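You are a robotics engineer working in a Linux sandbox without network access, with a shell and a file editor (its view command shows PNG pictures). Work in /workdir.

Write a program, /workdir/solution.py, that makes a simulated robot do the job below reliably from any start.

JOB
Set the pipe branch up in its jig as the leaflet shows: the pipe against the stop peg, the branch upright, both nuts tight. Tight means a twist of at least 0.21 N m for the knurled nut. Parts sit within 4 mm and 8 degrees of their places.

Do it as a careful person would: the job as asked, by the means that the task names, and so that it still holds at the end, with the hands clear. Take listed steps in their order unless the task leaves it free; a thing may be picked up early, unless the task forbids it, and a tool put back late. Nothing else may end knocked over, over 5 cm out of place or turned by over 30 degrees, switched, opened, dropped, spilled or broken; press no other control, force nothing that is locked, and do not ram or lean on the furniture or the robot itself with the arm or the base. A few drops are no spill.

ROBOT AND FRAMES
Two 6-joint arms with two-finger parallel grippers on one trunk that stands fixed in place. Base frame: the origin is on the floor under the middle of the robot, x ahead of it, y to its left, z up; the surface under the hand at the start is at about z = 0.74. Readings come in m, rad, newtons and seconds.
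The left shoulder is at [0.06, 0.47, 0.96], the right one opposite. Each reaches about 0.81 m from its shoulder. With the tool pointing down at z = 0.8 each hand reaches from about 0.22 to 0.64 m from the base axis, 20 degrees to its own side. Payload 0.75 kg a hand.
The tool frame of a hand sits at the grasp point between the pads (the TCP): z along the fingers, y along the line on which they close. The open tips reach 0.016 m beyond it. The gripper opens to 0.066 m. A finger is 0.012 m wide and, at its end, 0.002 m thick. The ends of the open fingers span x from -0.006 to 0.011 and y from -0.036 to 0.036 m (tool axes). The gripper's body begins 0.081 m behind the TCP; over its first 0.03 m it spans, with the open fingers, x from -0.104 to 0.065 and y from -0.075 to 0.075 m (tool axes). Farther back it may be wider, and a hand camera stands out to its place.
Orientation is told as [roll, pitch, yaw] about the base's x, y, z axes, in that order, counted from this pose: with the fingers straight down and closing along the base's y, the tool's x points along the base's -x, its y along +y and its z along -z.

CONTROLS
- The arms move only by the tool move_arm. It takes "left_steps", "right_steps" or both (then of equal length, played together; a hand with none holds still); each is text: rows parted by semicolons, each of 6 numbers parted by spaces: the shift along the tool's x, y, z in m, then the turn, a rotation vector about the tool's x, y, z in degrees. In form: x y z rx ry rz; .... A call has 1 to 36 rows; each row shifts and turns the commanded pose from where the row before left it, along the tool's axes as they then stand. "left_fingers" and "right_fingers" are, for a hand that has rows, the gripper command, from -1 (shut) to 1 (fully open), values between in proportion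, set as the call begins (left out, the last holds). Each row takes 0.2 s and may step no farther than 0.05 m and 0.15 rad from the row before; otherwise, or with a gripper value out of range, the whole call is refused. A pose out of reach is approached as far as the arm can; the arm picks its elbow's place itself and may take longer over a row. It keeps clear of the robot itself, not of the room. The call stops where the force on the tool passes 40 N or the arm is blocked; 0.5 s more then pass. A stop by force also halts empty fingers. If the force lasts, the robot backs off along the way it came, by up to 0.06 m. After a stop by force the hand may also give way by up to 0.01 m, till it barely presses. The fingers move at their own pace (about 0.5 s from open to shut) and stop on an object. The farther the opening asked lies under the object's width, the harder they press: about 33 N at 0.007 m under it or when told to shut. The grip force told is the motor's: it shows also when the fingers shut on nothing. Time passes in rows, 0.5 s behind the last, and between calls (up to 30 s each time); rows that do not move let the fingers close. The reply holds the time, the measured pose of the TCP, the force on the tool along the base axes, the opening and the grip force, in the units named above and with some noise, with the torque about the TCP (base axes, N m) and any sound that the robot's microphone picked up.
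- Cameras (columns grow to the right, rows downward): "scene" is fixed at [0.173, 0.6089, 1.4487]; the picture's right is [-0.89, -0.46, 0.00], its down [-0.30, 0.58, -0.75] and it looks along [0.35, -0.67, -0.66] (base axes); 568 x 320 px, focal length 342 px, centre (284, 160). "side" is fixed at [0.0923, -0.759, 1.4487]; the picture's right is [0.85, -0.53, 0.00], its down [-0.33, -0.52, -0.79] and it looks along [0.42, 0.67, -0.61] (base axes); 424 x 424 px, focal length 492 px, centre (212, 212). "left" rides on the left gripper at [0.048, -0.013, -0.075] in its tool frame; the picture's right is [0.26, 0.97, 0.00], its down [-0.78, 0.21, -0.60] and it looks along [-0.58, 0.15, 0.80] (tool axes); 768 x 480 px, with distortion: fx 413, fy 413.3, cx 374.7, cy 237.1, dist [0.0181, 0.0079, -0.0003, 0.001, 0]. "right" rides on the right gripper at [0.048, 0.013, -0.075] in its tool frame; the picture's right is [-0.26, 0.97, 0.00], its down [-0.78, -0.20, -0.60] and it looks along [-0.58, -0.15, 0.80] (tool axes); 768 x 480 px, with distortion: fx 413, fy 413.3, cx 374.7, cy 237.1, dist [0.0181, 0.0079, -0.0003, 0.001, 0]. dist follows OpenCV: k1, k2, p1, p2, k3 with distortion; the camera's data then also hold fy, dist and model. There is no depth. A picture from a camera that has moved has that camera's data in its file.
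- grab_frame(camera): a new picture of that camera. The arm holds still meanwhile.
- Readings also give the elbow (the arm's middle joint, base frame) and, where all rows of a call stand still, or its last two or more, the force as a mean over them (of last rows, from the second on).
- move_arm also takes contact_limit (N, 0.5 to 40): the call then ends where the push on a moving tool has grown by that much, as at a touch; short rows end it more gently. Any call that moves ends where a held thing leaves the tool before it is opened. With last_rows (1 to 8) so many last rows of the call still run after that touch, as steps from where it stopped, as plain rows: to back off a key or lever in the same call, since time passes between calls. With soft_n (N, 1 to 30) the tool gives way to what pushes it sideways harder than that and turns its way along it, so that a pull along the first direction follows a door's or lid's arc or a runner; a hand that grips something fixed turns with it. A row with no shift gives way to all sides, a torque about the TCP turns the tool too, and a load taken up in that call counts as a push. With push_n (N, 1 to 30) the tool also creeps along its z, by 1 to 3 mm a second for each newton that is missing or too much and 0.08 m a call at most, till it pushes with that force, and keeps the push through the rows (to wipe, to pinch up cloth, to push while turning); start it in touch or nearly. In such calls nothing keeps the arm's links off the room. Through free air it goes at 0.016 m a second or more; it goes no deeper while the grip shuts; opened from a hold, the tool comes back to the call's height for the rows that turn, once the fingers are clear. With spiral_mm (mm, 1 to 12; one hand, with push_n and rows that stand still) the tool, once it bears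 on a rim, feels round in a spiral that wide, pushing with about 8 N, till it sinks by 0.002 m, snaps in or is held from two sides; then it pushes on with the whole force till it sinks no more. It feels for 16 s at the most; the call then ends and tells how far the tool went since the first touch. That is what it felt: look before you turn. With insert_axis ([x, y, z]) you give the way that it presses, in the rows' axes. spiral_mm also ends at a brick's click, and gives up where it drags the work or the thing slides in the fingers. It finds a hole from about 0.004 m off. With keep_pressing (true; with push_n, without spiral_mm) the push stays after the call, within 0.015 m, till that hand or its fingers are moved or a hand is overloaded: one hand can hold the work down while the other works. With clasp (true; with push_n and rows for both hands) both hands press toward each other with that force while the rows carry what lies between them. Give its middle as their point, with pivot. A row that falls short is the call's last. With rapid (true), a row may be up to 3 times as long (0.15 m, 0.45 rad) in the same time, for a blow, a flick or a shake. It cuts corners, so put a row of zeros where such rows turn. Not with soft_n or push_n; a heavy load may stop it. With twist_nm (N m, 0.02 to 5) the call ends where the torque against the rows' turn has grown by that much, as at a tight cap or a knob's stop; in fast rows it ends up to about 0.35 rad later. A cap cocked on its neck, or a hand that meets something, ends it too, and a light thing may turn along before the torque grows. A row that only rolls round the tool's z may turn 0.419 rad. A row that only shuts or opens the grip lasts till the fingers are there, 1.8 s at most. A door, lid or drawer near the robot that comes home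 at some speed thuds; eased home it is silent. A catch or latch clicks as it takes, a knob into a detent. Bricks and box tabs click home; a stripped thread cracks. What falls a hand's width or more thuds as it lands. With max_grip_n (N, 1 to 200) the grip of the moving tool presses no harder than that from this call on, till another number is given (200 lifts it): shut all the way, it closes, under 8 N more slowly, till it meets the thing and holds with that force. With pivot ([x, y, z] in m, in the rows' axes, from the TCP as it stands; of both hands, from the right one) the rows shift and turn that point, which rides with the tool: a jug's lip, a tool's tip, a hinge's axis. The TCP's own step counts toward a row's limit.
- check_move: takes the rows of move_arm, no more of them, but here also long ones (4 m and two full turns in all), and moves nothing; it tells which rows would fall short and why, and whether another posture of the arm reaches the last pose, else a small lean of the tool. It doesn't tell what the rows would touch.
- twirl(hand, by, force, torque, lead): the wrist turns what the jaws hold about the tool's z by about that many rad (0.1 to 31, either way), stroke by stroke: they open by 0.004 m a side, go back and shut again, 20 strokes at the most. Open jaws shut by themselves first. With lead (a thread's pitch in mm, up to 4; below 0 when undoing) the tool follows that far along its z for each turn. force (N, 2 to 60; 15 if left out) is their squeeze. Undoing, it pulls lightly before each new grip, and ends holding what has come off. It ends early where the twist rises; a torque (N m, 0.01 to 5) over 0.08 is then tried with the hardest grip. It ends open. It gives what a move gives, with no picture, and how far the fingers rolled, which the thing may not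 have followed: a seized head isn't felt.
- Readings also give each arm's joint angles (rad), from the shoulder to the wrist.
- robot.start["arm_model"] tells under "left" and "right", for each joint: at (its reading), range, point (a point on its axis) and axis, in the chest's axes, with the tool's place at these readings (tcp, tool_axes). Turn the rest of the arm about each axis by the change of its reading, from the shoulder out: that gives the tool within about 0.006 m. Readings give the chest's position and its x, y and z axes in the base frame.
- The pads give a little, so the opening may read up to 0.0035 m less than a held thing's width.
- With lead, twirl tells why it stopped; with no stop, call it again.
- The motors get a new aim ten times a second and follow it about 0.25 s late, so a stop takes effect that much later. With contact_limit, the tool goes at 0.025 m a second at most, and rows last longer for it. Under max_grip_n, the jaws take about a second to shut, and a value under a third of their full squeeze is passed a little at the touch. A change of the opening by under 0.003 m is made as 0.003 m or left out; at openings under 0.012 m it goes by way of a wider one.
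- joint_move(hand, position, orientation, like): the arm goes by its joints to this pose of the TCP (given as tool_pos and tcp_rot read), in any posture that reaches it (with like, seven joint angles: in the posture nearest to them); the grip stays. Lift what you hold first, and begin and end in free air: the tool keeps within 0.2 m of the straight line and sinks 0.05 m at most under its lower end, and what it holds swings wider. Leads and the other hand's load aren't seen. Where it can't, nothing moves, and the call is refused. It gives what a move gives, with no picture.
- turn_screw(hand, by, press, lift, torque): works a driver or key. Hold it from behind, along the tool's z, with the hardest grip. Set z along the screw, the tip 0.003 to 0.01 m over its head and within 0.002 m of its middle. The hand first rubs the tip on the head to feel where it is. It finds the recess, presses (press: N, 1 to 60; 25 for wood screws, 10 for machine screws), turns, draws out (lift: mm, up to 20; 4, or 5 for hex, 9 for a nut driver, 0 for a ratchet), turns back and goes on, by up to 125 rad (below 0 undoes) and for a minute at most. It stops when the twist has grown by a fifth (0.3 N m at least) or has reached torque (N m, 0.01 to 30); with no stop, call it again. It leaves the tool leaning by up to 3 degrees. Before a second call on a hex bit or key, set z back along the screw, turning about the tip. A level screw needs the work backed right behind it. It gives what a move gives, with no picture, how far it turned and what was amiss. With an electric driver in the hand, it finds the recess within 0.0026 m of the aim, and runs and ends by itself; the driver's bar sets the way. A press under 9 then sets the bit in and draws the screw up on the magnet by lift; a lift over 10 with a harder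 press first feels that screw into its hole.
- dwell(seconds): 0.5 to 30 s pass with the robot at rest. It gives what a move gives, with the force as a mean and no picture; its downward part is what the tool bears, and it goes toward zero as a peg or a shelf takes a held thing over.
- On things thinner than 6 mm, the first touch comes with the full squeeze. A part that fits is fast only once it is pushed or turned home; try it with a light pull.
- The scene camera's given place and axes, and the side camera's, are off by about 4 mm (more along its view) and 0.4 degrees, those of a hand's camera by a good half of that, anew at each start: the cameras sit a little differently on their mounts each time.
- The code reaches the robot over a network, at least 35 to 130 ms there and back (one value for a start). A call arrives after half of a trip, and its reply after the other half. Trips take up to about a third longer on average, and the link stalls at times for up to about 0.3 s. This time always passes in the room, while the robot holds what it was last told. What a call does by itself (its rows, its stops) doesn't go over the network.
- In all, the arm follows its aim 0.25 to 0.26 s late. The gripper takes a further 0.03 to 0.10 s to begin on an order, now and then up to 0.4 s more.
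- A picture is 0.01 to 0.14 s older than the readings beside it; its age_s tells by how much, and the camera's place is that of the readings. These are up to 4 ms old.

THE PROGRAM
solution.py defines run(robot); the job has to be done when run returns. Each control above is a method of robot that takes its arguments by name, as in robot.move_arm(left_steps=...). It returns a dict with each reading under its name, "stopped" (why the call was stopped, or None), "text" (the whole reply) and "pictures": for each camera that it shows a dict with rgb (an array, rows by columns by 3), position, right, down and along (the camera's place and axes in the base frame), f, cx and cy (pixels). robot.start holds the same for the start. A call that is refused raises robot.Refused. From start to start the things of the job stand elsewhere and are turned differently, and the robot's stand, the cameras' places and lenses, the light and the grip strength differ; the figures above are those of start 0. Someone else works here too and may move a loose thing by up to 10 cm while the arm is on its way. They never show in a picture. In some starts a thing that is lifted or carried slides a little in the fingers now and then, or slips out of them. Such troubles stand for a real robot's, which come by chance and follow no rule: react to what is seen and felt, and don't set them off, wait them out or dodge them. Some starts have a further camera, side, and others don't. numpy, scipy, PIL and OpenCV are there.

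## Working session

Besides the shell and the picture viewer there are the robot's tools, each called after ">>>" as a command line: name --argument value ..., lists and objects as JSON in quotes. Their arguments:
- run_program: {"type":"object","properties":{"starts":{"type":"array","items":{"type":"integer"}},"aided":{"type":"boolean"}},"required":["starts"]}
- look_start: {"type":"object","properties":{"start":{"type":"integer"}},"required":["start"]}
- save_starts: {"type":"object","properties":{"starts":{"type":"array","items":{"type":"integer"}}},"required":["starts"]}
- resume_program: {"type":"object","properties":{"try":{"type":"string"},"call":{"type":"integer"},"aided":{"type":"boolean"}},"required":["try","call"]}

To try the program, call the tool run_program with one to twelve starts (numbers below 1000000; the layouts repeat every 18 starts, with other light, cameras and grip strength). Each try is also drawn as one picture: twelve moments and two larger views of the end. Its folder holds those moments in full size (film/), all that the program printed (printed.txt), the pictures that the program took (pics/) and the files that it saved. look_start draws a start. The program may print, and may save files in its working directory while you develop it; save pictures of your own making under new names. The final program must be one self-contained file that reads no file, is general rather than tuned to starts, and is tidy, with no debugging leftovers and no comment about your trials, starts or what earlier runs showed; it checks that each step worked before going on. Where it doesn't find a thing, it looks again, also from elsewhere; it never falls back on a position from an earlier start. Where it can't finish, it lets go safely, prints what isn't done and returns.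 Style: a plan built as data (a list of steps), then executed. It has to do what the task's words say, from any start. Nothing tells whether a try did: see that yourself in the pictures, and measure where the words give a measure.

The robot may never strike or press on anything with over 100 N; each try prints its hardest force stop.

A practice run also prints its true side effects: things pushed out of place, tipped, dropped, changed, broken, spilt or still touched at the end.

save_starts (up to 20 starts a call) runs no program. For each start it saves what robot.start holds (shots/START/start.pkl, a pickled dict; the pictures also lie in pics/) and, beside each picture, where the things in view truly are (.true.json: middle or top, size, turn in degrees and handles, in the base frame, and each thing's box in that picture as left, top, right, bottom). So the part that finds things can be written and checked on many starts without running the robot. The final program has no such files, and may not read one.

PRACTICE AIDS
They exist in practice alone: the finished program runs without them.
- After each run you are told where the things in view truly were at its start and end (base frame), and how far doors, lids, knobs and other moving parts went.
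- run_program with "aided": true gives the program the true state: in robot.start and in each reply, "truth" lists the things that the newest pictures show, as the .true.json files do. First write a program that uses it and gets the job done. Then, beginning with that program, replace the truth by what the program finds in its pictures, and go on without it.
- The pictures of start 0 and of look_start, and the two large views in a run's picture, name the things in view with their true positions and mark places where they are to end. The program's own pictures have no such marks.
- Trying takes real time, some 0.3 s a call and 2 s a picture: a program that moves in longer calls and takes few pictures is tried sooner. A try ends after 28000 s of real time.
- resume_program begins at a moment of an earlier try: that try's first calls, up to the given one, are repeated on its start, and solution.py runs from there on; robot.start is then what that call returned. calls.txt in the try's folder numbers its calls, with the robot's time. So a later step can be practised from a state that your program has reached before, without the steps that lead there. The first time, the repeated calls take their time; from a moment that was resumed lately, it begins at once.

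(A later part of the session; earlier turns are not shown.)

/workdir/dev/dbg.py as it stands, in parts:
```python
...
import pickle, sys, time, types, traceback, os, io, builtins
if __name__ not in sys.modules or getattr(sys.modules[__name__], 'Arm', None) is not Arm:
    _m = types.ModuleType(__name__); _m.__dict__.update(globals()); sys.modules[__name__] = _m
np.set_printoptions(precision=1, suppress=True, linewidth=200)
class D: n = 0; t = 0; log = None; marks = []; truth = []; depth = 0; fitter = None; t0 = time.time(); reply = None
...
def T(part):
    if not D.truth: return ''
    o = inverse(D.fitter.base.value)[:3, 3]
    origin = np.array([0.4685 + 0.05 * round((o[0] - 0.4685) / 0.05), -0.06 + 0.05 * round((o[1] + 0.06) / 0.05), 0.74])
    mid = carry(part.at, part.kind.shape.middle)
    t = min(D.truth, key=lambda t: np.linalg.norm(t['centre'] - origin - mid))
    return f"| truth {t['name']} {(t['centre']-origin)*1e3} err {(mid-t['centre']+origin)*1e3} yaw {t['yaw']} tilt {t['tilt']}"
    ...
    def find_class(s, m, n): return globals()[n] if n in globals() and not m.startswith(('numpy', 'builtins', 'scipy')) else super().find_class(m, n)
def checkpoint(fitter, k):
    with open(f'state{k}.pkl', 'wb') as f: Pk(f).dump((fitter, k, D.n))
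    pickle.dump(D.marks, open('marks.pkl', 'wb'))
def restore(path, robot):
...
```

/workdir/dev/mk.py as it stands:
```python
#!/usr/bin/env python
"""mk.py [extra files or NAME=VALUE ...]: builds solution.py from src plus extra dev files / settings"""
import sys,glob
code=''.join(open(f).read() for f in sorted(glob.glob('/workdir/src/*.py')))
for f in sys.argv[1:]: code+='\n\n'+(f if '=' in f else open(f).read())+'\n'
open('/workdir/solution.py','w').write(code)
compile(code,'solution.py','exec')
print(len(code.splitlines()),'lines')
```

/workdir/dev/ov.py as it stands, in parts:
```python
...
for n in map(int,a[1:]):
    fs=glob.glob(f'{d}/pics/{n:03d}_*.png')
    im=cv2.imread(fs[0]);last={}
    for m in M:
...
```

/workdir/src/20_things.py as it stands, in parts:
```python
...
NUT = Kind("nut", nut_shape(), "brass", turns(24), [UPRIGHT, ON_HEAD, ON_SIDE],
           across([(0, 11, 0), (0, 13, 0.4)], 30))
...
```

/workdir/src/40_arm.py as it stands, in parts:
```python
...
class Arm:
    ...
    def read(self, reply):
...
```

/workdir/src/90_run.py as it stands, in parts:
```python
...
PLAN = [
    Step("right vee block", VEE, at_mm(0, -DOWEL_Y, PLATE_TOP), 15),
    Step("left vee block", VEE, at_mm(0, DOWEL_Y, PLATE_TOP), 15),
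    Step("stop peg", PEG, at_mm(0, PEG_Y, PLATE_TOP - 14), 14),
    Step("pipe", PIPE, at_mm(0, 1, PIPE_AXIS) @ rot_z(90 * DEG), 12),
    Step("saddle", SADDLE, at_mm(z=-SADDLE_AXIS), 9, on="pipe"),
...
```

```bash
cd /workdir && python - <<'E'
s=open('dev/dbg.py').read()
s=s.replace("""if __name__ not in sys.modules or getattr(sys.modules[__name__], 'Arm', None) is not Arm:
    _m = types.ModuleType(__name__); _m.__dict__.update(globals()); sys.modules[__name__] = _m
""","")
s=s.replace("""def checkpoint(fitter, k):
""","""def checkpoint(fitter, k):
    m = types.ModuleType(__name__); m.__dict__.update(globals()); sys.modules[__name__] = m
""")
open('dev/dbg.py','w').write(s)
E
python dev/mk.py dev/dbg.py UPTO=1; cut -c1-220 runs/019_start2/log.txt | head -70
```

```text
1866 lines
   1    5.6  go right [-243.  -450.   350.5] tilt0 roll0 -> [-245.1 -450.3  353.2] tilt1 roll1 lag [-2.7 -0.1  0.6] F [2.7 0.1 2.2] w 66.0 q [ -0.8 -30.4 110.1   0.7  99.4  -0.8]
   2    9.4  go left [-243.   490.   350.5] tilt0 roll0 -> [-244.4  491.3  353.8] tilt2 roll-1 lag [-3.6 -1.1  0.1] F [ 3.1 -0.9  1.7] w 66.0 q [ -1.5 -30.4 110.    1.1  99.3  -1.6]
   2    9.4  survey
   3   12.2   go right [-171.2 -169.3  332.9] tilt16 roll0 -> [-171.4 -170.8  334.7] tilt16 roll0 lag [-0.6  2.6 -2. ] F [-4.  -4.6 -3.8] w 66.0 q [ 45.5  18.5  62.    1.2 115.4   4.1]
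   5   14.2   go right [-237.5  -39.9  319.3] tilt4 roll0 -> [-238.1  -40.8  319.3] tilt4 roll-1 lag [ 1.3  2.3 -0.4] F [-2.8 -5.8 -3.5] w 66.0 q [ 63.9  25.   53.3  -0.4 105.9   3.7]
   7   16.3   go right [-78.1 -63.2 294.6] tilt8 roll0 -> [-79.2 -63.6 295.7] tilt8 roll-0 lag [ 2.9  0.8 -1.7] F [-5.4 -5.1 -2.6] w 66.0 q [47.1 32.1 46.2 -0.4 94.   2.9]
   9   18.6   go right [  -8.7 -210.5  304.3] tilt4 roll0 -> [  -9.2 -210.4  301.9] tilt4 roll0 lag [-2.6 -2.3 14. ] F [4.5 2.5 0. ] w 66.0 q [29.1 26.2 54.6 -0.1 95.4  3.6]
  11   20.8   go right [  14.5 -377.9  324.5] tilt8 roll0 -> [  13.8 -378.5  324.6] tilt8 roll1 lag [ 1.4 -0.2 -0.6] F [-7.7 -0.4 -4.7] w 66.0 q [  8.5  30.7  43.1   1.1 114.5   3.3]
  13   22.6   go right [ -75.8 -401.4  330.5] tilt20 roll0 -> [ -75.1 -402.8  330.2] tilt20 roll0 lag [-5.4  0.5  8.8] F [5.1 0.7 1.1] w 66.0 q [  6.5  16.9  66.2   1.7 116.8   3.8]
  15   24.7   go right [-225.3 -331.7  330.5] tilt20 roll0 -> [-226.1 -333.4  332.3] tilt19 roll-0 lag [-2.4  0.2  2.8] F [3.9 1.1 1.8] w 66.0 q [ 27.1  -8.5  97.8   1.8 109.7   5.6]
  16   24.7   discover True
  16   24.7   [4] jig 0.54(570) step [ 0.   0.4 -0.6] [ 0.  -0.   0.1]
  16   24.7   [6] jig 0.59(400) step [-2.2  0.1 -0.3] [-0.   0.1 -0. ]
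  16   24.7   [8] jig 0.55(526) step [-0.4  0.8 -0.2] [-0.1  0.  -0. ]
  16   24.7   [10] jig 0.61(294) step [ 0.5 -0.2 -0.1] [-0.1 -0.1 -0. ]
  16   24.7   [12] jig 0.64(134) step [ 1.3 -0.6  0.5] [ 0.  -0.1 -0.1]
  16   24.7   [14] jig 0.39(13) step [-0. -0. -0.] [-0. -0. -0.]
  16   24.7   [16] jig 0.62(276) step [ 0.1 -0.8 -0.5] [-0.1 -0.  -0. ]
  17   27.3   go right [-259.4 -463.   351.1] tilt0 roll0 -> [-263.  -463.3  354.7] tilt1 roll1 lag [ 0.4 -0.9  0.2] F [ 2.4 -0.8  2.6] w 66.0 q [ -0.5 -30.8 110.   -1.6  98.8   0.2]
  18   30.1   go left [-182.2  198.1  333.7] tilt16 roll0 -> [-182.9  200.4  336.5] tilt16 roll0 lag [ 1.  -2.3 -3.6] F [-4.1  4.2 -3.3] w 66.0 q [ 45.4  17.6  63.2   1.  114.8   3.8]
  20   32.1   go left [-247.6   70.4  328.5] tilt4 roll0 -> [-248.9   71.2  330.5] tilt4 roll0 lag [ 1.8 -2.7 -3.3] F [-2.3  5.4 -3.1] w 66.0 q [ 63.5  24.4  52.2  -0.1 107.1   3.4]
  22   34.5   go left [-90.1  93.6 303.3] tilt8 roll0 -> [-90.6  94.1 307.6] tilt8 roll-0 lag [ 2.5 -1.3 -4.9] F [-2.4  2.7 -0.8] w 66.0 q [46.6 31.  46.   0.  94.7  2.6]
  24   36.6   go left [-20.4 239.4 313.5] tilt4 roll0 -> [-20.4 241.1 313.2] tilt4 roll-0 lag [-3.2  2.1 11.5] F [ 6.8 -3.7  2.4] w 66.0 q [28.4 25.5 53.8  0.3 96.7  3. ]
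  26   38.8   go left [  4.8 405.5 334.4] tilt8 roll0 -> [  3.7 405.9 334.9] tilt8 roll-1 lag [ 1.2 -0.  -1.6] F [-6.6  1.2 -3.7] w 66.0 q [  8.   30.7  41.3   1.5 116.    3.1]
  28   40.7   go left [-107.4  431.4  340.1] tilt16 roll0 -> [-107.   433.1  340.8] tilt15 roll-1 lag [-3.3  0.1  6.9] F [ 4.2 -1.7  2.2] w 66.0 q [  6.    8.6  75.2   1.9 111.5   3.4]
  30   42.7   go left [-233.   361.2  340.3] tilt20 roll0 -> [-234.6  365.9  343.9] tilt19 roll-1 lag [-2.9 -2.5  1.6] F [ 4.  -1.9  2.2] w 66.0 q [ 25.8  -9.   96.3   1.9 111.5   4. ]
  31   42.7   discover True
  31   42.7   [19] jig 0.54(575) step [-0.1 -0.   0. ] [0. 0. 0.]
  31   42.7   [21] jig 0.61(413) step [ 0.7  1.  -1.2] [ 0.2  0.1 -0. ]
  31   42.7   [23] jig 0.58(482) step [-0.5 -1.2 -0. ] [-0.1  0.1 -0.1]
  31   42.7   [25] jig 0.56(145) step [ 0.3 -1.1  0.9] [-0.1 -0.   0.1]
  31   42.7   [27] jig 0.55(76) step [-0.2 -1.   1. ] [-0.1  0.   0. ]
  31   42.7   [29] jig 0.54(23) step [-0.1 -1.5  1.8] [-0.2 -0.   0. ]
  31   42.7   [31] jig 0.55(248) step [ 0.5 -0.4  0.4] [-0.1 -0.   0. ]
  31   42.7   [4] jig 0.55(571) step [ 0.   0.6 -0.2] [ 0.1  0.  -0. ]
  31   42.7   [6] jig 0.59(397) step [-0.3  0.4  0.2] [-0.   0.1  0. ]
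  31   42.7   [8] jig 0.55(527) step [-0.2  0.2 -0.1] [-0.1  0.   0. ]
  31   42.7   [10] jig 0.62(294) step [-0.1 -0.2 -0.2] [-0.1 -0.  -0. ]
  31   42.7   [12] jig 0.65(134) step [ 0.5 -0.6  0. ] [-0.  -0.1 -0. ]
  31   42.7   [14] jig 0.38(13) step [-0.2 -0.  -0.1] [-0. -0.  0.]
  31   42.7   [16] jig 0.62(276) step [-0.1 -0.5 -0.4] [-0.  0. -0.]
  31   42.7   [19] jig 0.55(577) step [0.2 0.5 0.2] [ 0.  -0.1 -0. ]
  31   42.7   [21] jig 0.61(413) step [ 0.6  0.5 -0.3] [ 0.1 -0.   0. ]
  31   42.7   [23] jig 0.58(482) step [-0.2 -0.1 -0.4] [ 0.   0.  -0.1]
  31   42.7   [25] jig 0.56(145) step [ 0.2 -0.4  0.4] [-0.  -0.   0.1]
  31   42.7   [27] jig 0.55(76) step [-0.1 -0.4  0.4] [-0.  0.  0.]
  31   42.7   [29] jig 0.54(23) step [-0.2 -1.5  1.5] [-0.2  0.  -0. ]
  31   42.7   [31] jig 0.54(249) step [ 0.5 -0.2  0.3] [-0. -0.  0.]
  31   42.7  surveyed base [518.5 -10.9 741.2] h-0.2 l0.2 offs [array([-0.8, -0.2,  0.2,  2. ,  0.8, -1. ]), array([ 0.4, -0. , -0. , -0.6, -0.1, -0.8])]
  31   42.7  CRASH Traceback (most recent call last):
  File "solution.py", line 1857, in run
    else: _run(robot)
          ~~~~^^^^^^^
  File "solution.py", line 1737, in run
    fitter.do(step)
    ~~~~~~~~~^^^^^^
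  File "solution.py", line 1844, in do
    D.fitter = self; checkpoint(self, k)
                     ~~~~~~~~~~^^^^^^^^^
  File "solution.py", line 1834, in checkpoint
    with open(f'state{k}.pkl', 'wb') as f: Pk(f).dump((fitter, k, D.n))
                                           ~~~~~~~~~~^^^^^^^^^^^^^^^^^^
_pickle.PicklingError: Can't pickle <class '<run_path>.Fitter'>: import of module '<run_path>' failed

  31   42.7  real 31 s, cpu 8 s
```

>>> run_program --starts '[2]' --aided true

```text
start 2: the program ran to its end; ended at 105 s after 68 calls; force stops 0; side effects: none; picture: runs/020_start2/film.png
truly, at the start (base frame, m): vee block middle [0.392, -0.4, 0.757], turned 162.0 degrees; clamp strap middle [0.427, -0.316, 0.745], turned -91.0 degrees; vee block middle [0.566, -0.351, 0.757], turned 152.0 degrees; clamp strap middle [0.576, -0.238, 0.745], turned 92.0 degrees; drilled pipe middle [0.486, -0.325, 0.774], turned -90.0 degrees; stop peg middle [0.608, 0.263, 0.771], turned -173.0 degrees; branch saddle middle [0.409, 0.002, 0.755], turned -28.0 degrees; short branch pipe middle [0.678, 0.207, 0.77], turned 10.0 degrees; pipe flange middle [0.331, 0.214, 0.749], turned 2.0 degrees; knurled nut middle [0.552, 0.238, 0.748], turned 58.0 degrees; knurled nut middle [0.58, 0.338, 0.748], turned 41.0 degrees
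truly, at the end (base frame, m): vee block middle [0.392, -0.4, 0.757], turned 162.0 degrees; clamp strap middle [0.427, -0.316, 0.745], turned -91.0 degrees; vee block middle [0.521, -0.108, 0.773], turned -90.0 degrees; clamp strap middle [0.576, -0.238, 0.745], turned 92.0 degrees; drilled pipe middle [0.486, -0.325, 0.774], turned -90.0 degrees; stop peg middle [0.608, 0.263, 0.771], turned -173.0 degrees; branch saddle middle [0.409, 0.002, 0.755], turned -28.0 degrees; short branch pipe middle [0.678, 0.207, 0.77], turned 10.0 degrees; pipe flange middle [0.331, 0.214, 0.749], turned 2.0 degrees; knurled nut middle [0.552, 0.238, 0.748], turned 58.0 degrees; knurled nut middle [0.58, 0.338, 0.748], turned 41.0 degrees; leaflet middle [0.803, -0.057, 0.873], turned -92.0 degrees; square tube leg middle [0.515, 0.49, 0.795], turned -90.0 degrees
```

```bash
cd /workdir && sed -n '/STEP 0/,$p' runs/020_start2/log.txt | cut -c1-210; ls runs/020_start2
```

```text
  31   42.3  ===== STEP 0 right vee block (real 33 s, cpu 8 s)
  31   42.3  inspect vee block [  46.  -338.8    0. ] h63.0 l0.0
  32   47.0   go left [-262.2  479.8  350. ] tilt0 roll-0 -> [-264.1  481.2  351.1] tilt2 roll-1 lag [-1.5 -0.8  2.8] F [ 2.  -1.1  2.4] w 66.0 q [ -2.  -30.7 110.6   1.8  98.9  -0.9]
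  33   50.4   go right [  -9.6 -297.6  163.5] tilt8 roll0 -> [ -11.5 -297.9  165.9] tilt8 roll0 lag [ 4.3 -0.3 -3.2] F [-3.4 -1.  -0.3] w 66.0 q [23.  23.1 86.2 -8.3 64.5 52. ]
  34   50.4   [34] jig 0.00(0) step [0. 0. 0.] [0. 0. 0.]
  35   53.8   go right [ -11.7 -377.   163.5] tilt8 roll0 -> [ -11.6 -376.1  163.6] tilt8 roll0 lag [-0.3 -1.2 -2.8] F [2.9 0.1 2.6] w 66.0 q [  9.3  18.7  93.7   3.7  60.  -36.3]
  36   53.8   [36] jig 0.67(39) step [-0.4  0.2 -0.9] [-0.   0.   0.1]
  36   53.8   [34] vee block 0.57(251) step [-2.  -0.9 -0.1] [-0.3 -0.1 -0.3] -> [  45.9 -340.7   -0.1] h62.7 l0.2 sd [1.1 1.1 0.7] [0.4 0.4 0.3]
  36   53.8   [36] vee block 0.57(252) step [-0.3  0.2 -0.9] [ 0.1  0.2 -0.3] -> [  45.8 -340.8   -0.4] h62.5 l0.2 sd [0.9 0.9 0.6] [0.3 0.3 0.2]
  36   53.8  inspected True [  45.8 -340.8   -0.4] h62.5 l0.2 | truth vee block [  47.5 -341.    17. ] err [-1.8  0.2 -0.4] yaw 152.0 tilt 0
  36   53.8  PLAN right final True cost 1.0 w 24 pick [  53.6 -325.7   14.6] tilt8 roll0 put [-17.  -98.   30.5] tilt8 roll0 goal [  0.  -98.   15.5] h-180.0 l0.0
  36   53.8  PICK
  37   60.3   go right [  57.7 -317.4   84. ] tilt8 roll0 -> [  56.  -316.7   83.2] tilt7 roll-0 lag [ 2.9  0.4 -0.6] F [-7.2 -2.8  1.2] w 37.9 q [ 18.1  47.8  59.   -7.2  77.7 137.4]
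  38   60.3   [38] jig 0.00(0) step [0. 0. 0.] [0. 0. 0.]
  38   60.3   [38] vee block 0.61(297) step [-0.4 -0.4  0.9] [0.1 0.2 0. ] -> [  45.9 -341.1   -0.1] h62.5 l0.2 sd [0.9 0.8 0.6] [0.3 0.2 0.2]
  39   62.1   glide to [  55.5 -322.4   44.6] tilt8 roll0 -> [  55.7 -320.1   45.8] tilt7 roll0 lag [-1.2 -3.9 -4.3] F [1.5 0.8 0.5] w 37.9
  40   62.1   [40] jig 0.00(0) step [0. 0. 0.] [0. 0. 0.]
  40   62.1   [40] vee block 0.57(453) step [-0.1 -0.1 -0. ] [-0.   0.1  0. ] -> [  45.9 -341.2   -0.1] h62.5 l0.3 sd [1.  0.8 0.6] [0.2 0.2 0.2]
  40   62.1   creep to [  53.8 -326.    14.8] tilt8 roll0
  41   64.3    inch [-0.3 -1.5 -8. ] -> [  56.4 -322.4   38.5] tilt7 roll0 lag [-1.3 -4.2 -5.3] F [2.5 1.1 1.7] w 37.9
  42   66.3    inch [-1.6 -1.6 -8. ] -> [  55.2 -322.9   30.4] tilt7 roll0 lag [-2.  -4.7 -4.9] F [ 1.1 -0.6  1.5] w 37.9
  43   68.3    inch [-1.  -2.1 -8. ] -> [  53.4 -325.3   22.2] tilt7 roll0 lag [-1.3 -4.4 -4.7] F [2.4 0.  1.6] w 37.9
  44   69.9    inch [ 0.4 -0.5 -5.9] -> [  52.5 -327.    15. ] tilt8 roll0 lag [-0.1 -3.7 -4. ] F [-1.2 -0.1  1.7] w 37.9
  45   70.9    inch [1.1 0.9 0. ] -> [  52.1 -327.2   12.1] tilt8 roll-0 lag [ 0.8 -2.7 -1.3] F [-7.5 -2.   0.3] w 37.9
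  46   71.8    inch [1.4 1.  0. ] -> [  54.2 -326.6   13.4] tilt8 roll-0 lag [ 0.9 -2.1 -1.6] F [-6.5 -1.6  0.4] w 37.9
  46   71.8   crept True
  47   73.4   fingers 0 -> [  54.1 -326.3   13.2] tilt8 roll-0 lag [ 0.8 -2.1 -1.4] F [-6.7 -2.5  1.5] w 23.6
  48   75.6   glide to [  54.1 -326.3   53.2] tilt8 roll-0 -> [  49.8 -326.7   42. ] tilt9 roll-1 lag [ 9.   0.6 27. ] F [ 0.1 -0.5 -6.8] w 23.6
  49   75.6    [49] jig 0.00(0) step [0. 0. 0.] [0. 0. 0.]
  49   75.6    [49] vee block 0.62(519) step [0.9 0.2 0.6] [-0.2  0.  -0.2] -> [  41.3 -341.6   29.3] h62.2 l1.7 sd [0.1 0.1 0.1] [0.2 0.1 0.1]
  49   75.6   load [  41.3 -341.6   29.3] h62.2 l1.7 | truth vee block [  43.5 -342.    46. ] err [-1.8  0.6  0.2] yaw 152.0 tilt 1
  49   75.6  INSERT
  49   75.6   BRING
  50   80.4    go right [-15.8 -97.9  65.5] tilt7 roll-0 -> [-17.4 -97.2  63.1] tilt7 roll-0 lag [-1.3  0.6 -1.8] F [ 2.2  0.6 -0.9] w 23.6 q [41.8 50.3 58.1 -7.3 65.6 43.6]
  51   80.4     [51] jig 0.51(160) step [-0.2  1.1  0.5] [-0.   0.   0.1]
  51   80.4     [51] vee block 0.55(519) step [ 0.1 -0.2 -0. ] [-0.4 -0.1  0. ] -> [ -0.9 -98.4  50. ] h-179.9 l0.5 sd [0.1 0.1 0.1] [0.1 0.1 0.1]
  51   80.4    load [ -0.9 -98.4  50. ] h-179.9 l0.5 | truth vee block [  1.5 -99.   67. ] err [-2.3  0.5  0. ] yaw -90.0 tilt 0
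  51   80.4    creep to [-15.8 -98.   50.4] tilt7 roll-1
  52   82.6     inch [ 0.8  0.3 -8. ] -> [-16.4 -97.4  55.6] tilt7 roll-0 lag [-0.7  0.4 -1.7] F [ 1.9  1.4 -1.3] w 23.6
  53   84.0     inch [ 0.6 -0.6 -4.1] -> [-17.1 -97.9  50. ] tilt7 roll-0 lag [ 0.1 -0.2 -0.5] F [ 0.7  1.3 -1.6] w 23.6
  54   85.0     inch [ 1.3 -0.2  0. ] -> [-18.  -98.7  46. ] tilt7 roll-1 lag [2.1 0.7 3.6] F [-4.6 -3.7 -1.7] w 23.6
  55   86.0     inch [2.2 0.5 0. ] -> [-15.9 -98.4  45.9] tilt7 roll-1 lag [3.  0.6 4. ] F [-5.9 -6.2 -1.9] w 23.6
  55   86.0    crept True
  56   86.0     [56] jig 0.54(158) step [-0.3  0.3  0. ] [-0.1 -0.   0.1]
  56   86.0     [56] vee block 0.55(518) step [ 0.  -0.1  0.1] [-0.2  0.   0.2] -> [ -0.3 -98.3  32.6] h-179.6 l0.7 sd [0.1 0.1 0.1] [0.1 0.1 0.1]
  56   86.0    load [ -0.3 -98.3  32.6] h-179.6 l0.7 | truth vee block [  2.5 -98.   50. ] err [-2.6 -0.4 -0.4] yaw -89.0 tilt 1
  56   86.0    creep to [-15.7 -98.   45.4] tilt7 roll-1
  56   86.0    crept True
  56   86.0   SINK
  57   87.8    inch [-0. -0. -5.] -> [-16.2 -98.9  42.3] tilt7 roll-1 lag [2.9 0.7 2. ] F [-3.2 -3.2 -1.4] w 23.6
  58   89.3    inch [-0. -0. -5.] -> [-16.4 -98.3  37.3] tilt6 roll-0 lag [2.6 0.2 1.4] F [-4.2 -4.1 -0.9] w 23.6
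  59   90.9    inch [-0. -0. -5.] -> [-15.7 -98.1  33.4] tilt7 roll-1 lag [2.5 0.2 1.1] F [-3.5 -1.9 -1.7] w 23.6
  60   92.5    inch [-0. -0. -5.] -> [-15.6 -97.9  29.6] tilt7 roll-0 lag [ 2.  -0.  -0.5] F [-2.7 -1.1  0.9] w 23.6
  61   94.1    inch [-0. -0. -5.] -> [-15.1 -97.9  29.1] tilt7 roll-0 lag [ 2.   0.1 -3.9] F [-9.2 -7.8  5.8] w 23.6
  62   95.7    inch [-0. -0. -5.] -> [-15.4 -98.1  28. ] tilt7 roll-1 lag [ 1.9 -0.  -8.8] F [-12.5  -8.6  12.3] w 23.6
  63   97.1    inch [-0.  -0.  -4.2] -> [-15.1 -97.8  28. ] tilt7 roll-0 lag [  1.7  -0.1 -12.9] F [-12.6  -9.2  19.5] w 23.6
  63   97.1   SUNK -0.6
  63   97.1   LET_GO
  64   99.3    inch [0.  0.  8.9] -> [-15.1 -97.8  28. ] tilt7 roll-0 lag [ 1.8 -0.  -4. ] F [-9.6 -6.7 11.4] w 23.6
  65  100.9    fingers 38 -> [-14.3 -96.5  27. ] tilt7 roll-0 lag [ 0.1 -0.8 -3.2] F [-2.5 -1.6  1.7] w 37.6
  66  103.5    glide to [-17.9 -96.5  56.8] tilt7 roll-0 -> [-17.4 -97.5  51.9] tilt7 roll-1 lag [ 0.2  2.9 18.8] F [ 5.8  5.1 -2.1] w 37.6
  67  105.1    glide to [-20.9 -97.3  91.7] tilt7 roll-1 -> [-22.6 -98.8  85.2] tilt6 roll-1 lag [ 3.   5.2 23.4] F [-1.1 -0.5 -3.3] w 37.6
  68  105.1   [68] jig 0.59(255) step [0.2 0.3 0.7] [ 0.   0.1 -0. ]
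  68  105.1   [68] vee block 0.63(355) step [ 0.7 -0.1  1.3] [ 0.1  0.5 -0.1] -> [ -0.1 -97.6  16.2] h-179.9 l0.2 sd [0.2 0.1 0.4] [0.3 0.3 0.1]
  68  105.1  SITS True [ -0.1 -97.6  16.2] h-179.9 l0.2 | truth vee block [  2.5 -98.   33. ] err [-2.5  0.3  0.2] yaw -90.0 tilt 0
  68  105.1  ENOUGH
  68  105.1  real 79 s, cpu 10 s
calls.txt
film
film.png
log.txt
marks.pkl
pics
printed.txt
solution.py
state0.pkl
state1.pkl
```

```bash
cd /workdir && sed -i 's/0.4685 + 0.05 \* round((o\[0\] - 0.4685)/0.471 + 0.05 * round((o[0] - 0.471)/' dev/dbg.py && cat > dev/s.sh <<'E'
#!/bin/bash
# s.sh RUNGLOB : key lines of logs
for d in /workdir/runs/$1*; do echo "#### $(basename $d)"; grep -E 'STEP|PLAN|!!|SUNK|SITS|CRASH|STOPPED|SOUND|inspected|PRINT|Error|END|ENOUGH|survey$|stir|NUT|^ *[0-9]+ +[0-9.]+ +real' $d/log.txt | sed -E 's/ +/ /g; s/\[ /[/g' | cut -c1-${2:-170}; done
E
chmod +x dev/s.sh; python dev/mk.py dev/dbg.py UPTO=7
```

```text
1866 lines
```

>>> run_program --starts '[2,0,8]' --aided true

```text
start 2: the program ran to its end; ended at 218 s after 138 calls; force stops 0; side effects: none; picture: runs/021_start2/film.png
truly, at the start (base frame, m): vee block middle [0.392, -0.4, 0.757], turned 162.0 degrees; clamp strap middle [0.427, -0.316, 0.745], turned -91.0 degrees; vee block middle [0.566, -0.351, 0.757], turned 152.0 degrees; clamp strap middle [0.576, -0.238, 0.745], turned 92.0 degrees; drilled pipe middle [0.486, -0.325, 0.774], turned -90.0 degrees; stop peg middle [0.608, 0.263, 0.771], turned -173.0 degrees; branch saddle middle [0.409, 0.002, 0.755], turned -28.0 degrees; short branch pipe middle [0.678, 0.207, 0.77], turned 10.0 degrees; pipe flange middle [0.331, 0.214, 0.749], turned 2.0 degrees; knurled nut middle [0.552, 0.238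, 0.748], turned 58.0 degrees; knurled nut middle [0.58, 0.338, 0.748], turned 41.0 degrees
truly, at the end (base frame, m): vee block middle [0.307, 0.054, 0.757], turned -86.0 degrees; clamp strap middle [0.427, -0.316, 0.745], turned -91.0 degrees; vee block middle [0.521, -0.108, 0.773], turned -90.0 degrees; clamp strap middle [0.576, -0.238, 0.745], turned 92.0 degrees; drilled pipe middle [0.486, -0.325, 0.774], turned -90.0 degrees; stop peg middle [0.608, 0.263, 0.771], turned -173.0 degrees; branch saddle middle [0.409, 0.002, 0.755], turned -28.0 degrees; short branch pipe middle [0.678, 0.207, 0.77], turned 10.0 degrees; pipe flange middle [0.331, 0.214, 0.749], turned 2.0 degrees; knurled nut middle [0.552, 0.238, 0.748], turned 58.0 degrees; knurled nut middle [0.58, 0.338, 0.748], turned 41.0 degrees
crash Trouble('the vee block is no longer where it was')

start 0: the program ran to its end; ended at 59 s after 40 calls; force stops 0; side effects: none; picture: runs/021_start0/film.png
truly, at the start (base frame, m): vee block middle [0.588, -0.186, 0.757], turned 160.0 degrees; clamp strap middle [0.525, -0.308, 0.745], turned -27.0 degrees; vee block middle [0.603, -0.404, 0.757], turned 170.0 degrees; clamp strap middle [0.289, -0.27, 0.745], turned -141.0 degrees; drilled pipe middle [0.507, -0.358, 0.771], turned -85.0 degrees; stop peg middle [0.59, 0.288, 0.771], turned -12.0 degrees; branch saddle middle [0.39, -0.118, 0.755], turned -84.0 degrees; short branch pipe middle [0.623, 0.05, 0.77], turned -110.0 degrees; pipe flange middle [0.494, 0.18, 0.749], turned -118.0 degrees; knurled nut middle [0.41, 0.182, 0.748], turned -35.0 degrees; knurled nut middle [0.389, 0.272, 0.748], turned 98.0 degrees
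truly, at the end (base frame, m): vee block middle [0.588, -0.186, 0.757], turned 160.0 degrees; clamp strap middle [0.525, -0.308, 0.745], turned -27.0 degrees; vee block middle [0.601, -0.477, 0.757], turned 170.0 degrees; clamp strap middle [0.289, -0.27, 0.745], turned -141.0 degrees; drilled pipe middle [0.507, -0.358, 0.771], turned -85.0 degrees; stop peg middle [0.59, 0.288, 0.771], turned -12.0 degrees; branch saddle middle [0.39, -0.118, 0.755], turned -84.0 degrees; short branch pipe middle [0.623, 0.05, 0.77], turned -110.0 degrees; pipe flange middle [0.494, 0.18, 0.749], turned -118.0 degrees; knurled nut middle [0.41, 0.182, 0.748], turned -35.0 degrees; knurled nut middle [0.389, 0.272, 0.748], turned 98.0 degrees; scrap tray middle [0.481, -0.6, 0.754], turned -90.0 degrees; square tube leg middle [0.465, 0.44, 0.795], turned -90.0 degrees; leaflet middle [0.781, -0.07, 0.873], turned -94.0 degrees; short apron middle [0.52, 0.514, 0.769], turned 0.0 degrees; square tube leg middle [0.345, 0.745, 0.795], turned -90.0 degrees
crash Trouble('the vee block is no longer where it was')

start 8: the program ran to its end; ended at 74 s after 52 calls; force stops 0; side effects: none; picture: runs/021_start8/film.png
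truly, at the start (base frame, m): vee block middle [0.682, -0.307, 0.757], turned -173.0 degrees; clamp strap middle [0.341, -0.168, 0.745], turned -88.0 degrees; vee block middle [0.348, -0.049, 0.757], turned 145.0 degrees; clamp strap middle [0.755, -0.335, 0.745], turned -5.0 degrees; drilled pipe middle [0.495, -0.364, 0.764], turned 19.0 degrees; stop peg middle [0.546, 0.215, 0.771], turned -43.0 degrees; branch saddle middle [0.397, 0.226, 0.755], turned -29.0 degrees; short branch pipe middle [0.505, 0.281, 0.77], turned 56.0 degrees; pipe flange middle [0.575, 0.373, 0.749], turned 116.0 degrees; knurled nut middle [0.327, 0.066, 0.748], turned -97.0 degrees; knurled nut middle [0.49, 0.36, 0.748], turned 43.0 degrees
truly, at the end (base frame, m): vee block middle [0.671, -0.306, 0.757], turned -172.0 degrees; clamp strap middle [0.341, -0.168, 0.745], turned -88.0 degrees; vee block middle [0.348, -0.049, 0.757], turned 145.0 degrees; clamp strap middle [0.755, -0.335, 0.745], turned -5.0 degrees; drilled pipe middle [0.495, -0.364, 0.764], turned 19.0 degrees; stop peg middle [0.546, 0.215, 0.771], turned -43.0 degrees; branch saddle middle [0.397, 0.226, 0.755], turned -29.0 degrees; short branch pipe middle [0.505, 0.281, 0.77], turned 56.0 degrees; pipe flange middle [0.575, 0.373, 0.749], turned 116.0 degrees; knurled nut middle [0.327, 0.066, 0.748], turned -97.0 degrees; knurled nut middle [0.49, 0.36, 0.748], turned 43.0 degrees; scrap tray middle [0.531, -0.55, 0.754], turned -90.0 degrees; leaflet middle [0.834, -0.018, 0.873], turned -95.0 degrees; square tube leg middle [0.515, 0.49, 0.795], turned -90.0 degrees
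crash Trouble('the vee block is not to be seen in the fingers')
```

```bash
cd /workdir && dev/s.sh 021
```

```text
#### 021_start0
 2 8.9 survey
 31 42.0 ===== STEP 0 right vee block (real 42 s, cpu 8 s)
 36 54.2 inspected True [130.1 -344.4 -1. ] h79.9 l0.2 | truth vee block [132. -344. 17.] err [-1.9 -0.4 -1. ] yaw 170.0 tilt 0
 36 54.2 PLAN right final True cost 0.2 w 52 pick [130.1 -344.4 23. ] tilt0 roll0 put [0. -98. 39.5] tilt0 roll0 goal [0. -98. 15.5] h-180.0 l0.0
 40 58.7 !! pick: the vee block is no longer where it was
 40 58.7 CRASH Traceback (most recent call last):
 40 58.7 real 57 s, cpu 10 s
#### 021_start2
 2 8.9 survey
 31 42.3 ===== STEP 0 right vee block (real 41 s, cpu 7 s)
 36 54.0 inspected True [45.7 -340.9 -0.5] h62.4 l0.3 | truth vee block [45. -341. 17.] err [0.6 0.2 -0.5] yaw 152.0 tilt 0
 36 54.0 PLAN right final True cost 1.0 w 24 pick [53.5 -325.8 14.5] tilt8 roll0 put [-17. -98. 30.5] tilt8 roll0 goal [0. -98. 15.5] h-180.0 l0.0
 76 111.4 stir 1.5 -> [-13.9 -96.7 38.6] tilt8 roll-0 lag [-0.3 -0.2 -12.7] F [-9.2 -6.1 18.2] w 23.6
 77 116.0 stir 2.5 -> [-13.9 -96.7 38.7] tilt8 roll-0 lag [-0.2 -0.2 -12.4] F [-7.9 -5.2 18.7] w 23.6
 78 120.6 stir 3.5 -> [-14. -96.8 38.1] tilt8 roll-0 lag [-0.4 -0.2 -12.2] F [-5.8 -4.6 18.9] w 23.6
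 79 125.2 stir 4.5 -> [-14.5 -97.3 24.9] tilt7 roll-0 lag [0.2 0.4 1.5] F [0.4 0.3 8.8] w 23.6
 82 130.0 SUNK -1.3
 87 138.0 SITS True [0.1 -97.5 16.2] h-179.9 l0.1 | truth vee block [0. -98. 33.] err [0.1 0.5 0.2] yaw -90.0 tilt 0
 87 138.0 ===== STEP 1 left vee block (real 116 s, cpu 10 s)
 91 145.3 inspected True [-128.8 -389.8 -0.1] h72.0 l0.2 | truth vee block [-129. -390. 17.] err [0.2 0.2 -0.1] yaw 162.0 tilt 0
 91 145.3 PLAN right final False cost 6.5 w 52 pick [-128.8 -389.8 23.9] tilt8 roll0 put [-220. 0. 24.] tilt8 roll0 goal [-220. 0. 0.] h-180.0 l0.0
 125 192.9 SUNK -0.4
 133 207.9 inspected True [-220.2 1.4 -0.5] h180.0 l0.7 | truth vee block [-220. 1. 17.] err [-0.1 0.2 -0.5] yaw -90.0 tilt 0
 133 207.9 PLAN left final True cost 0.9 w 52 pick [-220.1 1.2 23.5] tilt14 roll-0 put [-0. 98. 39.5] tilt15 roll0 goal [0. 98. 15.5] h180.0 l0.0
 138 218.4 !! pick: the vee block is no longer where it was
 138 218.4 CRASH Traceback (most recent call last):
 138 218.4 real 178 s, cpu 15 s
#### 021_start8
 2 9.1 survey
 31 41.9 ===== STEP 0 right vee block (real 43 s, cpu 7 s)
 36 53.6 inspected True [161.5 -296. -0.7] h97.1 l0.1 | truth vee block [161. -297. 17.] err [0.5 1. -0.7] yaw -173.0 tilt 0
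 36 53.6 PLAN right final True cost 2.5 w 52 pick [161.5 -296. 23.3] tilt23 roll-0 put [0. -98. 39.5] tilt22 roll0 goal [0. -98. 15.5] h-180.0 l0.0
 52 74.0 !! look_at_load: the vee block is not to be seen in the fingers
 52 74.0 !! pick: the vee block is not to be seen in the fingers
 52 74.0 CRASH Traceback (most recent call last):
 52 74.0 real 69 s, cpu 10 s
```

```bash
cd /workdir && awk '$1>=58 && $1<=82' runs/021_start2/log.txt | cut -c1-190; echo; awk '$1>=37' runs/021_start8/log.txt | cut -c1-190 | head -32; echo;  awk '$1>=134' runs/021_start2/log.txt | cut -c1-190 | head -12; python dev/ov.py 021_start8 40 51 52
```

```text
  58   89.4     inch [-1.  -1.6  0. ] -> [-12.9 -96.6  46.6] tilt7 roll-0 lag [ 1.2 -0.3  3.7] F [ 0.3  1.2 -2. ] w 23.6
  59   90.5     inch [-2.1 -1.2  0. ] -> [-16.1 -99.2  41.3] tilt7 roll-1 lag [1.8 0.8 9.1] F [3.7 3.5 0.2] w 23.6
  60   91.5     inch [0.8 1.2 0. ] -> [-15.9 -99.3  41.1] tilt7 roll-1 lag [2.6 2.  9.1] F [-3.3 -2.3 -2.9] w 23.6
  61   92.6     inch [0.6 1.2 0. ] -> [-14.  -97.7  45.1] tilt7 roll-1 lag [1.3 1.9 5.3] F [-6.4 -5.6 -3. ] w 23.6
  62   93.3     inch [-1.1 -0.2  0. ] -> [-14.  -97.7  45.1] tilt7 roll-1 lag [0.2 1.6 5.3] F [ 1.9  2.  -2.4] w 23.6
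  63   94.1     inch [-1.1 -0.2  0. ] -> [-15.3 -98.8  43.1] tilt7 roll-1 lag [0.5 2.4 7.3] F [ 4.1  3.5 -2.2] w 23.6
  64   94.9     inch [0.1 0.8 0. ] -> [-15.3 -98.8  43.1] tilt7 roll-1 lag [1.  2.9 7.5] F [-1.7 -1.3 -2.3] w 23.6
  65   95.7     inch [0.1 0.8 0. ] -> [-16.  -97.9  43.1] tilt7 roll-1 lag [1.3 3.3 7.5] F [-0.7 -2.  -3.3] w 23.6
  66   96.5     inch [0.8 0.  0. ] -> [-16.3 -98.1  42. ] tilt7 roll-1 lag [2.3 3.1 7.5] F [-0.6 -1.2 -1.5] w 23.6
  67   97.3     inch [1.  0.2 0. ] -> [-15.6 -97.5  42.9] tilt7 roll-1 lag [2.3 2.5 6.4] F [-6.3 -5.3 -2.4] w 23.6
  67   97.3    crept True
  68   97.3     [68] jig 0.53(158) step [-0.4  0.6 -0. ] [-0.1 -0.   0.2]
  68   97.3     [68] vee block 0.54(524) step [ 0.  -0.2  0.1] [-0.2  0.   0.2] -> [  0.6 -97.5  34.3] h-180.0 l0.5 sd [0.1 0.1 0.1] [0.1 0.1 0.1]
  68   97.3    load [  0.6 -97.5  34.3] h-180.0 l0.5 | truth vee block [  1. -97.  52.] err [-0.2 -0.5 -0.7] yaw -90.0 tilt 1
  68   97.3    creep to [-15.3 -98.   42.2] tilt8 roll-0
  69   98.5     inch [-0.5 -0.5 -1.7] -> [-14.7 -97.2  44.1] tilt7 roll-0 lag [1.1 1.2 3.5] F [-5.5 -4.6 -2.7] w 23.6
  70   99.5     inch [-0.5 -0.7 -1.6] -> [-14.6 -97.1  43.4] tilt7 roll-0 lag [1.  0.6 3.6] F [ 2.1  1.6 -1.3] w 23.6
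  71  100.5     inch [-0.5 -0.9 -1. ] -> [-15.2 -97.5  41.4] tilt7 roll-0 lag [1.1 0.1 4.5] F [ 2.6  2.2 -2.1] w 23.6
  71  100.5    crept True
  71  100.5   SINK
  72  102.1    inch [-0. -0. -5.] -> [-15.  -97.2  40.1] tilt7 roll-0 lag [1.  0.1 0.9] F [-0.3 -0.8 -1.6] w 23.6
  73  103.7    inch [-0. -0. -5.] -> [-14.3 -96.9  39.1] tilt7 roll-0 lag [ 0.1  0.  -3.3] F [-4.2 -2.3  3. ] w 23.6
  74  105.3    inch [-0. -0. -5.] -> [-14.5 -97.1  38.5] tilt7 roll-0 lag [-0.1 -0.1 -8. ] F [-7.8 -6.3 11.5] w 23.6
  75  106.8    inch [-0. -0. -5.] -> [-14.2 -96.8  38.5] tilt7 roll-0 lag [ -0.2  -0.1 -12.9] F [-11.3  -7.7  16.6] w 23.6
  76  111.4    stir 1.5 -> [-13.9 -96.7  38.6] tilt8 roll-0 lag [ -0.3  -0.2 -12.7] F [-9.2 -6.1 18.2] w 23.6
  77  116.0    stir 2.5 -> [-13.9 -96.7  38.7] tilt8 roll-0 lag [ -0.2  -0.2 -12.4] F [-7.9 -5.2 18.7] w 23.6
  78  120.6    stir 3.5 -> [-14.  -96.8  38.1] tilt8 roll-0 lag [ -0.4  -0.2 -12.2] F [-5.8 -4.6 18.9] w 23.6
  79  125.2    stir 4.5 -> [-14.5 -97.3  24.9] tilt7 roll-0 lag [0.2 0.4 1.5] F [0.4 0.3 8.8] w 23.6
  80  126.8    inch [-0. -0. -5.] -> [-14.5 -97.2  24.6] tilt7 roll-0 lag [ 0.2  0.3 -3.3] F [-1.4 -1.  12.4] w 23.6
  81  128.4    inch [-0. -0. -5.] -> [-14.7 -97.3  24.1] tilt7 roll-0 lag [ 0.1  0.4 -8.2] F [-10.8  -7.1  13.5] w 23.6
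  82  130.0    inch [-0.  -0.  -4.8] -> [-14.1 -97.2  23.9] tilt8 roll-0 lag [ -0.1   0.3 -12.9] F [-10.2  -7.3  20.3] w 23.6
  82  130.0   SUNK -1.3
  82  130.0   LET_GO

  37   56.4   go right [ 134.8 -299.3   88. ] tilt23 roll-0 -> [ 133.3 -295.9   79.9] tilt22 roll1 lag [ 3.8 -1.9 23. ] F [ 8.4  2.2 -1. ] w 66.0 q [16.8 47.8 62.2 -5.7 49.1 14.3]
  38   56.4   [38] jig 0.00(0) step [0. 0. 0.] [0. 0. 0.]
  38   56.4   [38] vee block 0.64(399) step [ 0.3  0.6 -0.1] [0.1 0.1 0. ] -> [ 161.2 -295.8   -0.7] h97.1 l0.1 sd [0.9 0.9 0.6] [0.2 0.2 0.2]
  39   58.3   glide to [ 149.8 -297.1   51. ] tilt23 roll-0 -> [ 148.3 -293.9   49.1] tilt22 roll1 lag [ 3.3 -4.7  1.7] F [-7.9 -2.6  1.3] w 66.0
  40   58.3   [40] jig 0.00(0) step [0. 0. 0.] [0. 0. 0.]
  40   58.3   [40] vee block 0.60(471) step [0.2 0.  0.2] [-0.1  0.   0.1] -> [ 161.2 -295.6   -0.6] h97.2 l0.1 sd [1.  0.9 0.6] [0.2 0.2 0.2]
  40   58.3   creep to [ 161.1 -295.6   23.4] tilt23 roll-0
  41   59.8    inch [ 2.  -3.1  0. ] -> [ 149.8 -296.2   49.2] tilt22 roll1 lag [ 3.8 -5.   1.9] F [-6.7 -1.5  1.2] w 66.0
  42   62.0    inch [ 4.  -0.2 -8. ] -> [ 155.4 -298.1   41.9] tilt22 roll1 lag [ 2.4 -3.6  0.3] F [-7.8 -3.1  0.8] w 66.0
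  43   64.0    inch [ 1.5  1.8 -8. ] -> [ 154.2 -298.4   32. ] tilt22 roll0 lag [ 4.1 -1.8  1.5] F [-7.5 -1.8  2.7] w 66.0
  44   65.3    inch [3.  2.2 0. ] -> [ 158.9 -295.    32.9] tilt23 roll0 lag [ 2.4 -2.1  1.1] F [-8.4 -2.1  0.7] w 66.0
  45   67.3    inch [ 1.5 -0.6 -7.5] -> [ 160.  -295.    25.5] tilt22 roll0 lag [ 2.9 -2.9  1.5] F [-5.9 -1.2  2.2] w 66.0
  46   68.3    inch [ 1.  -0.6 -1.9] -> [ 159.9 -295.    22.4] tilt22 roll0 lag [ 3.8 -3.4  1.5] F [-7.6 -1.7  1.4] w 66.0
  47   69.3    inch [ 1.1 -0.5  0. ] -> [ 163.  -294.1   24.2] tilt23 roll0 lag [ 2.4 -4.6  0.7] F [-8.  -2.   1.2] w 66.0
  48   70.2    inch [-1.9 -1.3  0. ] -> [ 161.4 -295.9   21.9] tilt23 roll0 lag [ 2.  -5.   3.4] F [3.1 1.8 0.5] w 66.0
  48   70.2   crept True
  49   71.8   fingers 0 -> [ 161.7 -295.8   21.8] tilt23 roll0 lag [ 1.8 -4.8  3.7] F [3.8 1.7 4.8] w 51.7
  50   74.0   glide to [ 161.7 -295.8   61.8] tilt23 roll0 -> [ 157.7 -293.6   48.5] tilt21 roll1 lag [ 8.  -1.9 32. ] F [-0.4  0.1 -1.3] w 52.4
  51   74.0    [51] jig 0.00(0) step [0. 0. 0.] [0. 0. 0.]
  51   74.0    [51] vee block 0.06(526) step [ 0.2  1.2 -0.3] [-0.5 -1.2 -1.3] -> [ 157.3 -293.2   26.4] h97.3 l1.5 sd [0.7 1.7 1.3] [2.7 1.5 1.5]
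  52   74.0    [52] jig 0.00(0) step [0. 0. 0.] [0. 0. 0.]
  52   74.0    [52] vee block 0.06(510) step [-0.4 -3.9 -0.9] [-9.3 -0.4  2. ] -> [ 157.9 -293.2   28.1] h97.3 l1.5 sd [1.1 5.9 4.2] [10.4  2.5  2.5]
  52   74.0    !! look_at_load: the vee block is not to be seen in the fingers
  52   74.0   !! pick: the vee block is not to be seen in the fingers
  52   74.0  CRASH Traceback (most recent call last):
  File "solution.py", line 1856, in run
    else: _run(robot)
          ~~~~^^^^^^^
  File "solution.py", line 1737, in run
    fitter.do(step)
    ~~~~~~~~~^^^^^^
  File "solution.py", line 1845, in do

 134  212.2   go right [-260.  -460.3  351.2] tilt0 roll-0 -> [-262.1 -459.8  355.3] tilt1 roll0 lag [-2.9 -1.7 -0.2] F [ 3.2 -0.2  1.9] w 65.5 q [  0.6 -30.7 110.   -1.7  98.5   1. ]
 135  216.6   go left [-219.9   18.4   91.4] tilt14 roll-0 -> [-219.7   18.2   95.2] tilt15 roll0 lag [-0.5 -2.  -4.4] F [-2.3  3.9  1.3] w 66.0 q [ 59.6  32.5  85.8  10.1  49.4 -34.8]
 136  216.6   [136] jig 0.88(75) step [ 0.4 -0.1  0.5] [ 0.  -0.1 -0. ]
 136  216.6   [136] vee block 0.64(372) step [-1.4  0.1 -0.9] [ 0.4  0.1 -0.1] -> [-219.3    1.4   -0.8] h179.8 l0.4 sd [0.5 0.8 0.5] [0.2 0.2 0.2]
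 137  218.4   glide to [-219.2    8.9   52.3] tilt15 roll-0 -> [-218.7    8.4   57.9] tilt15 roll0 lag [-0.7 -2.4 -6.5] F [-2.3  3.5  0.3] w 66.0
 138  218.4   [138] jig 0.75(30) step [-0.2 -0.1 -0. ] [ 0.  0. -0.]
 138  218.4   [138] vee block 0.02(494) step [-0.4  1.  -0.4] [ 0.  -0.1  0.8] -> [-219.3    1.4   -0.8] h179.8 l0.4 sd [0.8 1.  0.5] [0.3 0.2 1.4]
 138  218.4   !! pick: the vee block is no longer where it was
 138  218.4  CRASH Traceback (most recent call last):
  File "solution.py", line 1856, in run
    else: _run(robot)
          ~~~~^^^^^^^Traceback (most recent call last):
  File "/workdir/dev/ov.py", line 8, in <module>
    im=cv2.imread(fs[0]);last={}
                  ~~^^^
IndexError: list index out of range
```

```bash
cd /workdir && ls runs/021_start8/pics | grep png | tr '\n' ' '; sed -n 36,52p runs/021_start8/calls.txt; ls runs/021_start2/pics | grep png | tr '\n' ' '
```

```text
000_left.png 000_right.png 000_scene.png 000_side.png 006_right.png 008_right.png 010_right.png 013_right.png 015_right.png 017_right.png 020_right.png 024_left.png 026_left.png 028_left.png 031_left.png 033_left.png 035_left.png 038_left.png 042_right.png 044_right.png 047_right.png 049_right.png 063_right.png 064_right.png 36 53.7 s grab_frame
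37 56.4 s move_arm
38 56.4 s grab_frame
39 58.3 s move_arm
40 58.3 s grab_frame
41 59.8 s move_arm
42 62.0 s move_arm
43 64.0 s move_arm
44 65.3 s move_arm
45 67.3 s move_arm
46 68.3 s move_arm
47 69.3 s move_arm
48 70.2 s move_arm
49 71.8 s move_arm
50 74.0 s move_arm
51 74.0 s grab_frame
52 74.4 s grab_frame
000_left.png 000_right.png 000_scene.png 000_side.png 006_right.png 008_right.png 010_right.png 013_right.png 015_right.png 017_right.png 020_right.png 024_left.png 026_left.png 028_left.png 031_left.png 033_left.png 035_left.png 038_left.png 042_right.png 044_right.png 047_right.png 049_right.png 061_right.png 064_right.png 082_right.png 107_right.png 109_right.png 112_right.png 114_right.png 116_right.png 131_right.png 134_right.png 139_right.png 157_right.png 160_right.png 163_left.png 165_left.png 
```

```bash
cd /workdir && python - <<'E'
s=open('dev/ov.py').read()
s=s.replace("ims=[]\n","""ims=[]
G=[int(l.split()[0]) for l in open(d+'/calls.txt') if 'grab_frame' in l]
F=sorted([f for f in glob.glob(d+'/pics/*.png') if '/000_' not in f],key=lambda f:int(f.split('/')[-1].split('_')[0]))
FILE=dict(zip(G[::-1],F[::-1]))
""")
s=s.replace("""    fs=glob.glob(f'{d}/pics/{n:03d}_*.png')
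    im=cv2.imread(fs[0]);last={}""","    im=cv2.imread(FILE[n]);last={}")
open('dev/ov.py','w').write(s)
E
python dev/ov.py 021_start8 38 40 51 52
```

```text
(no output)
```

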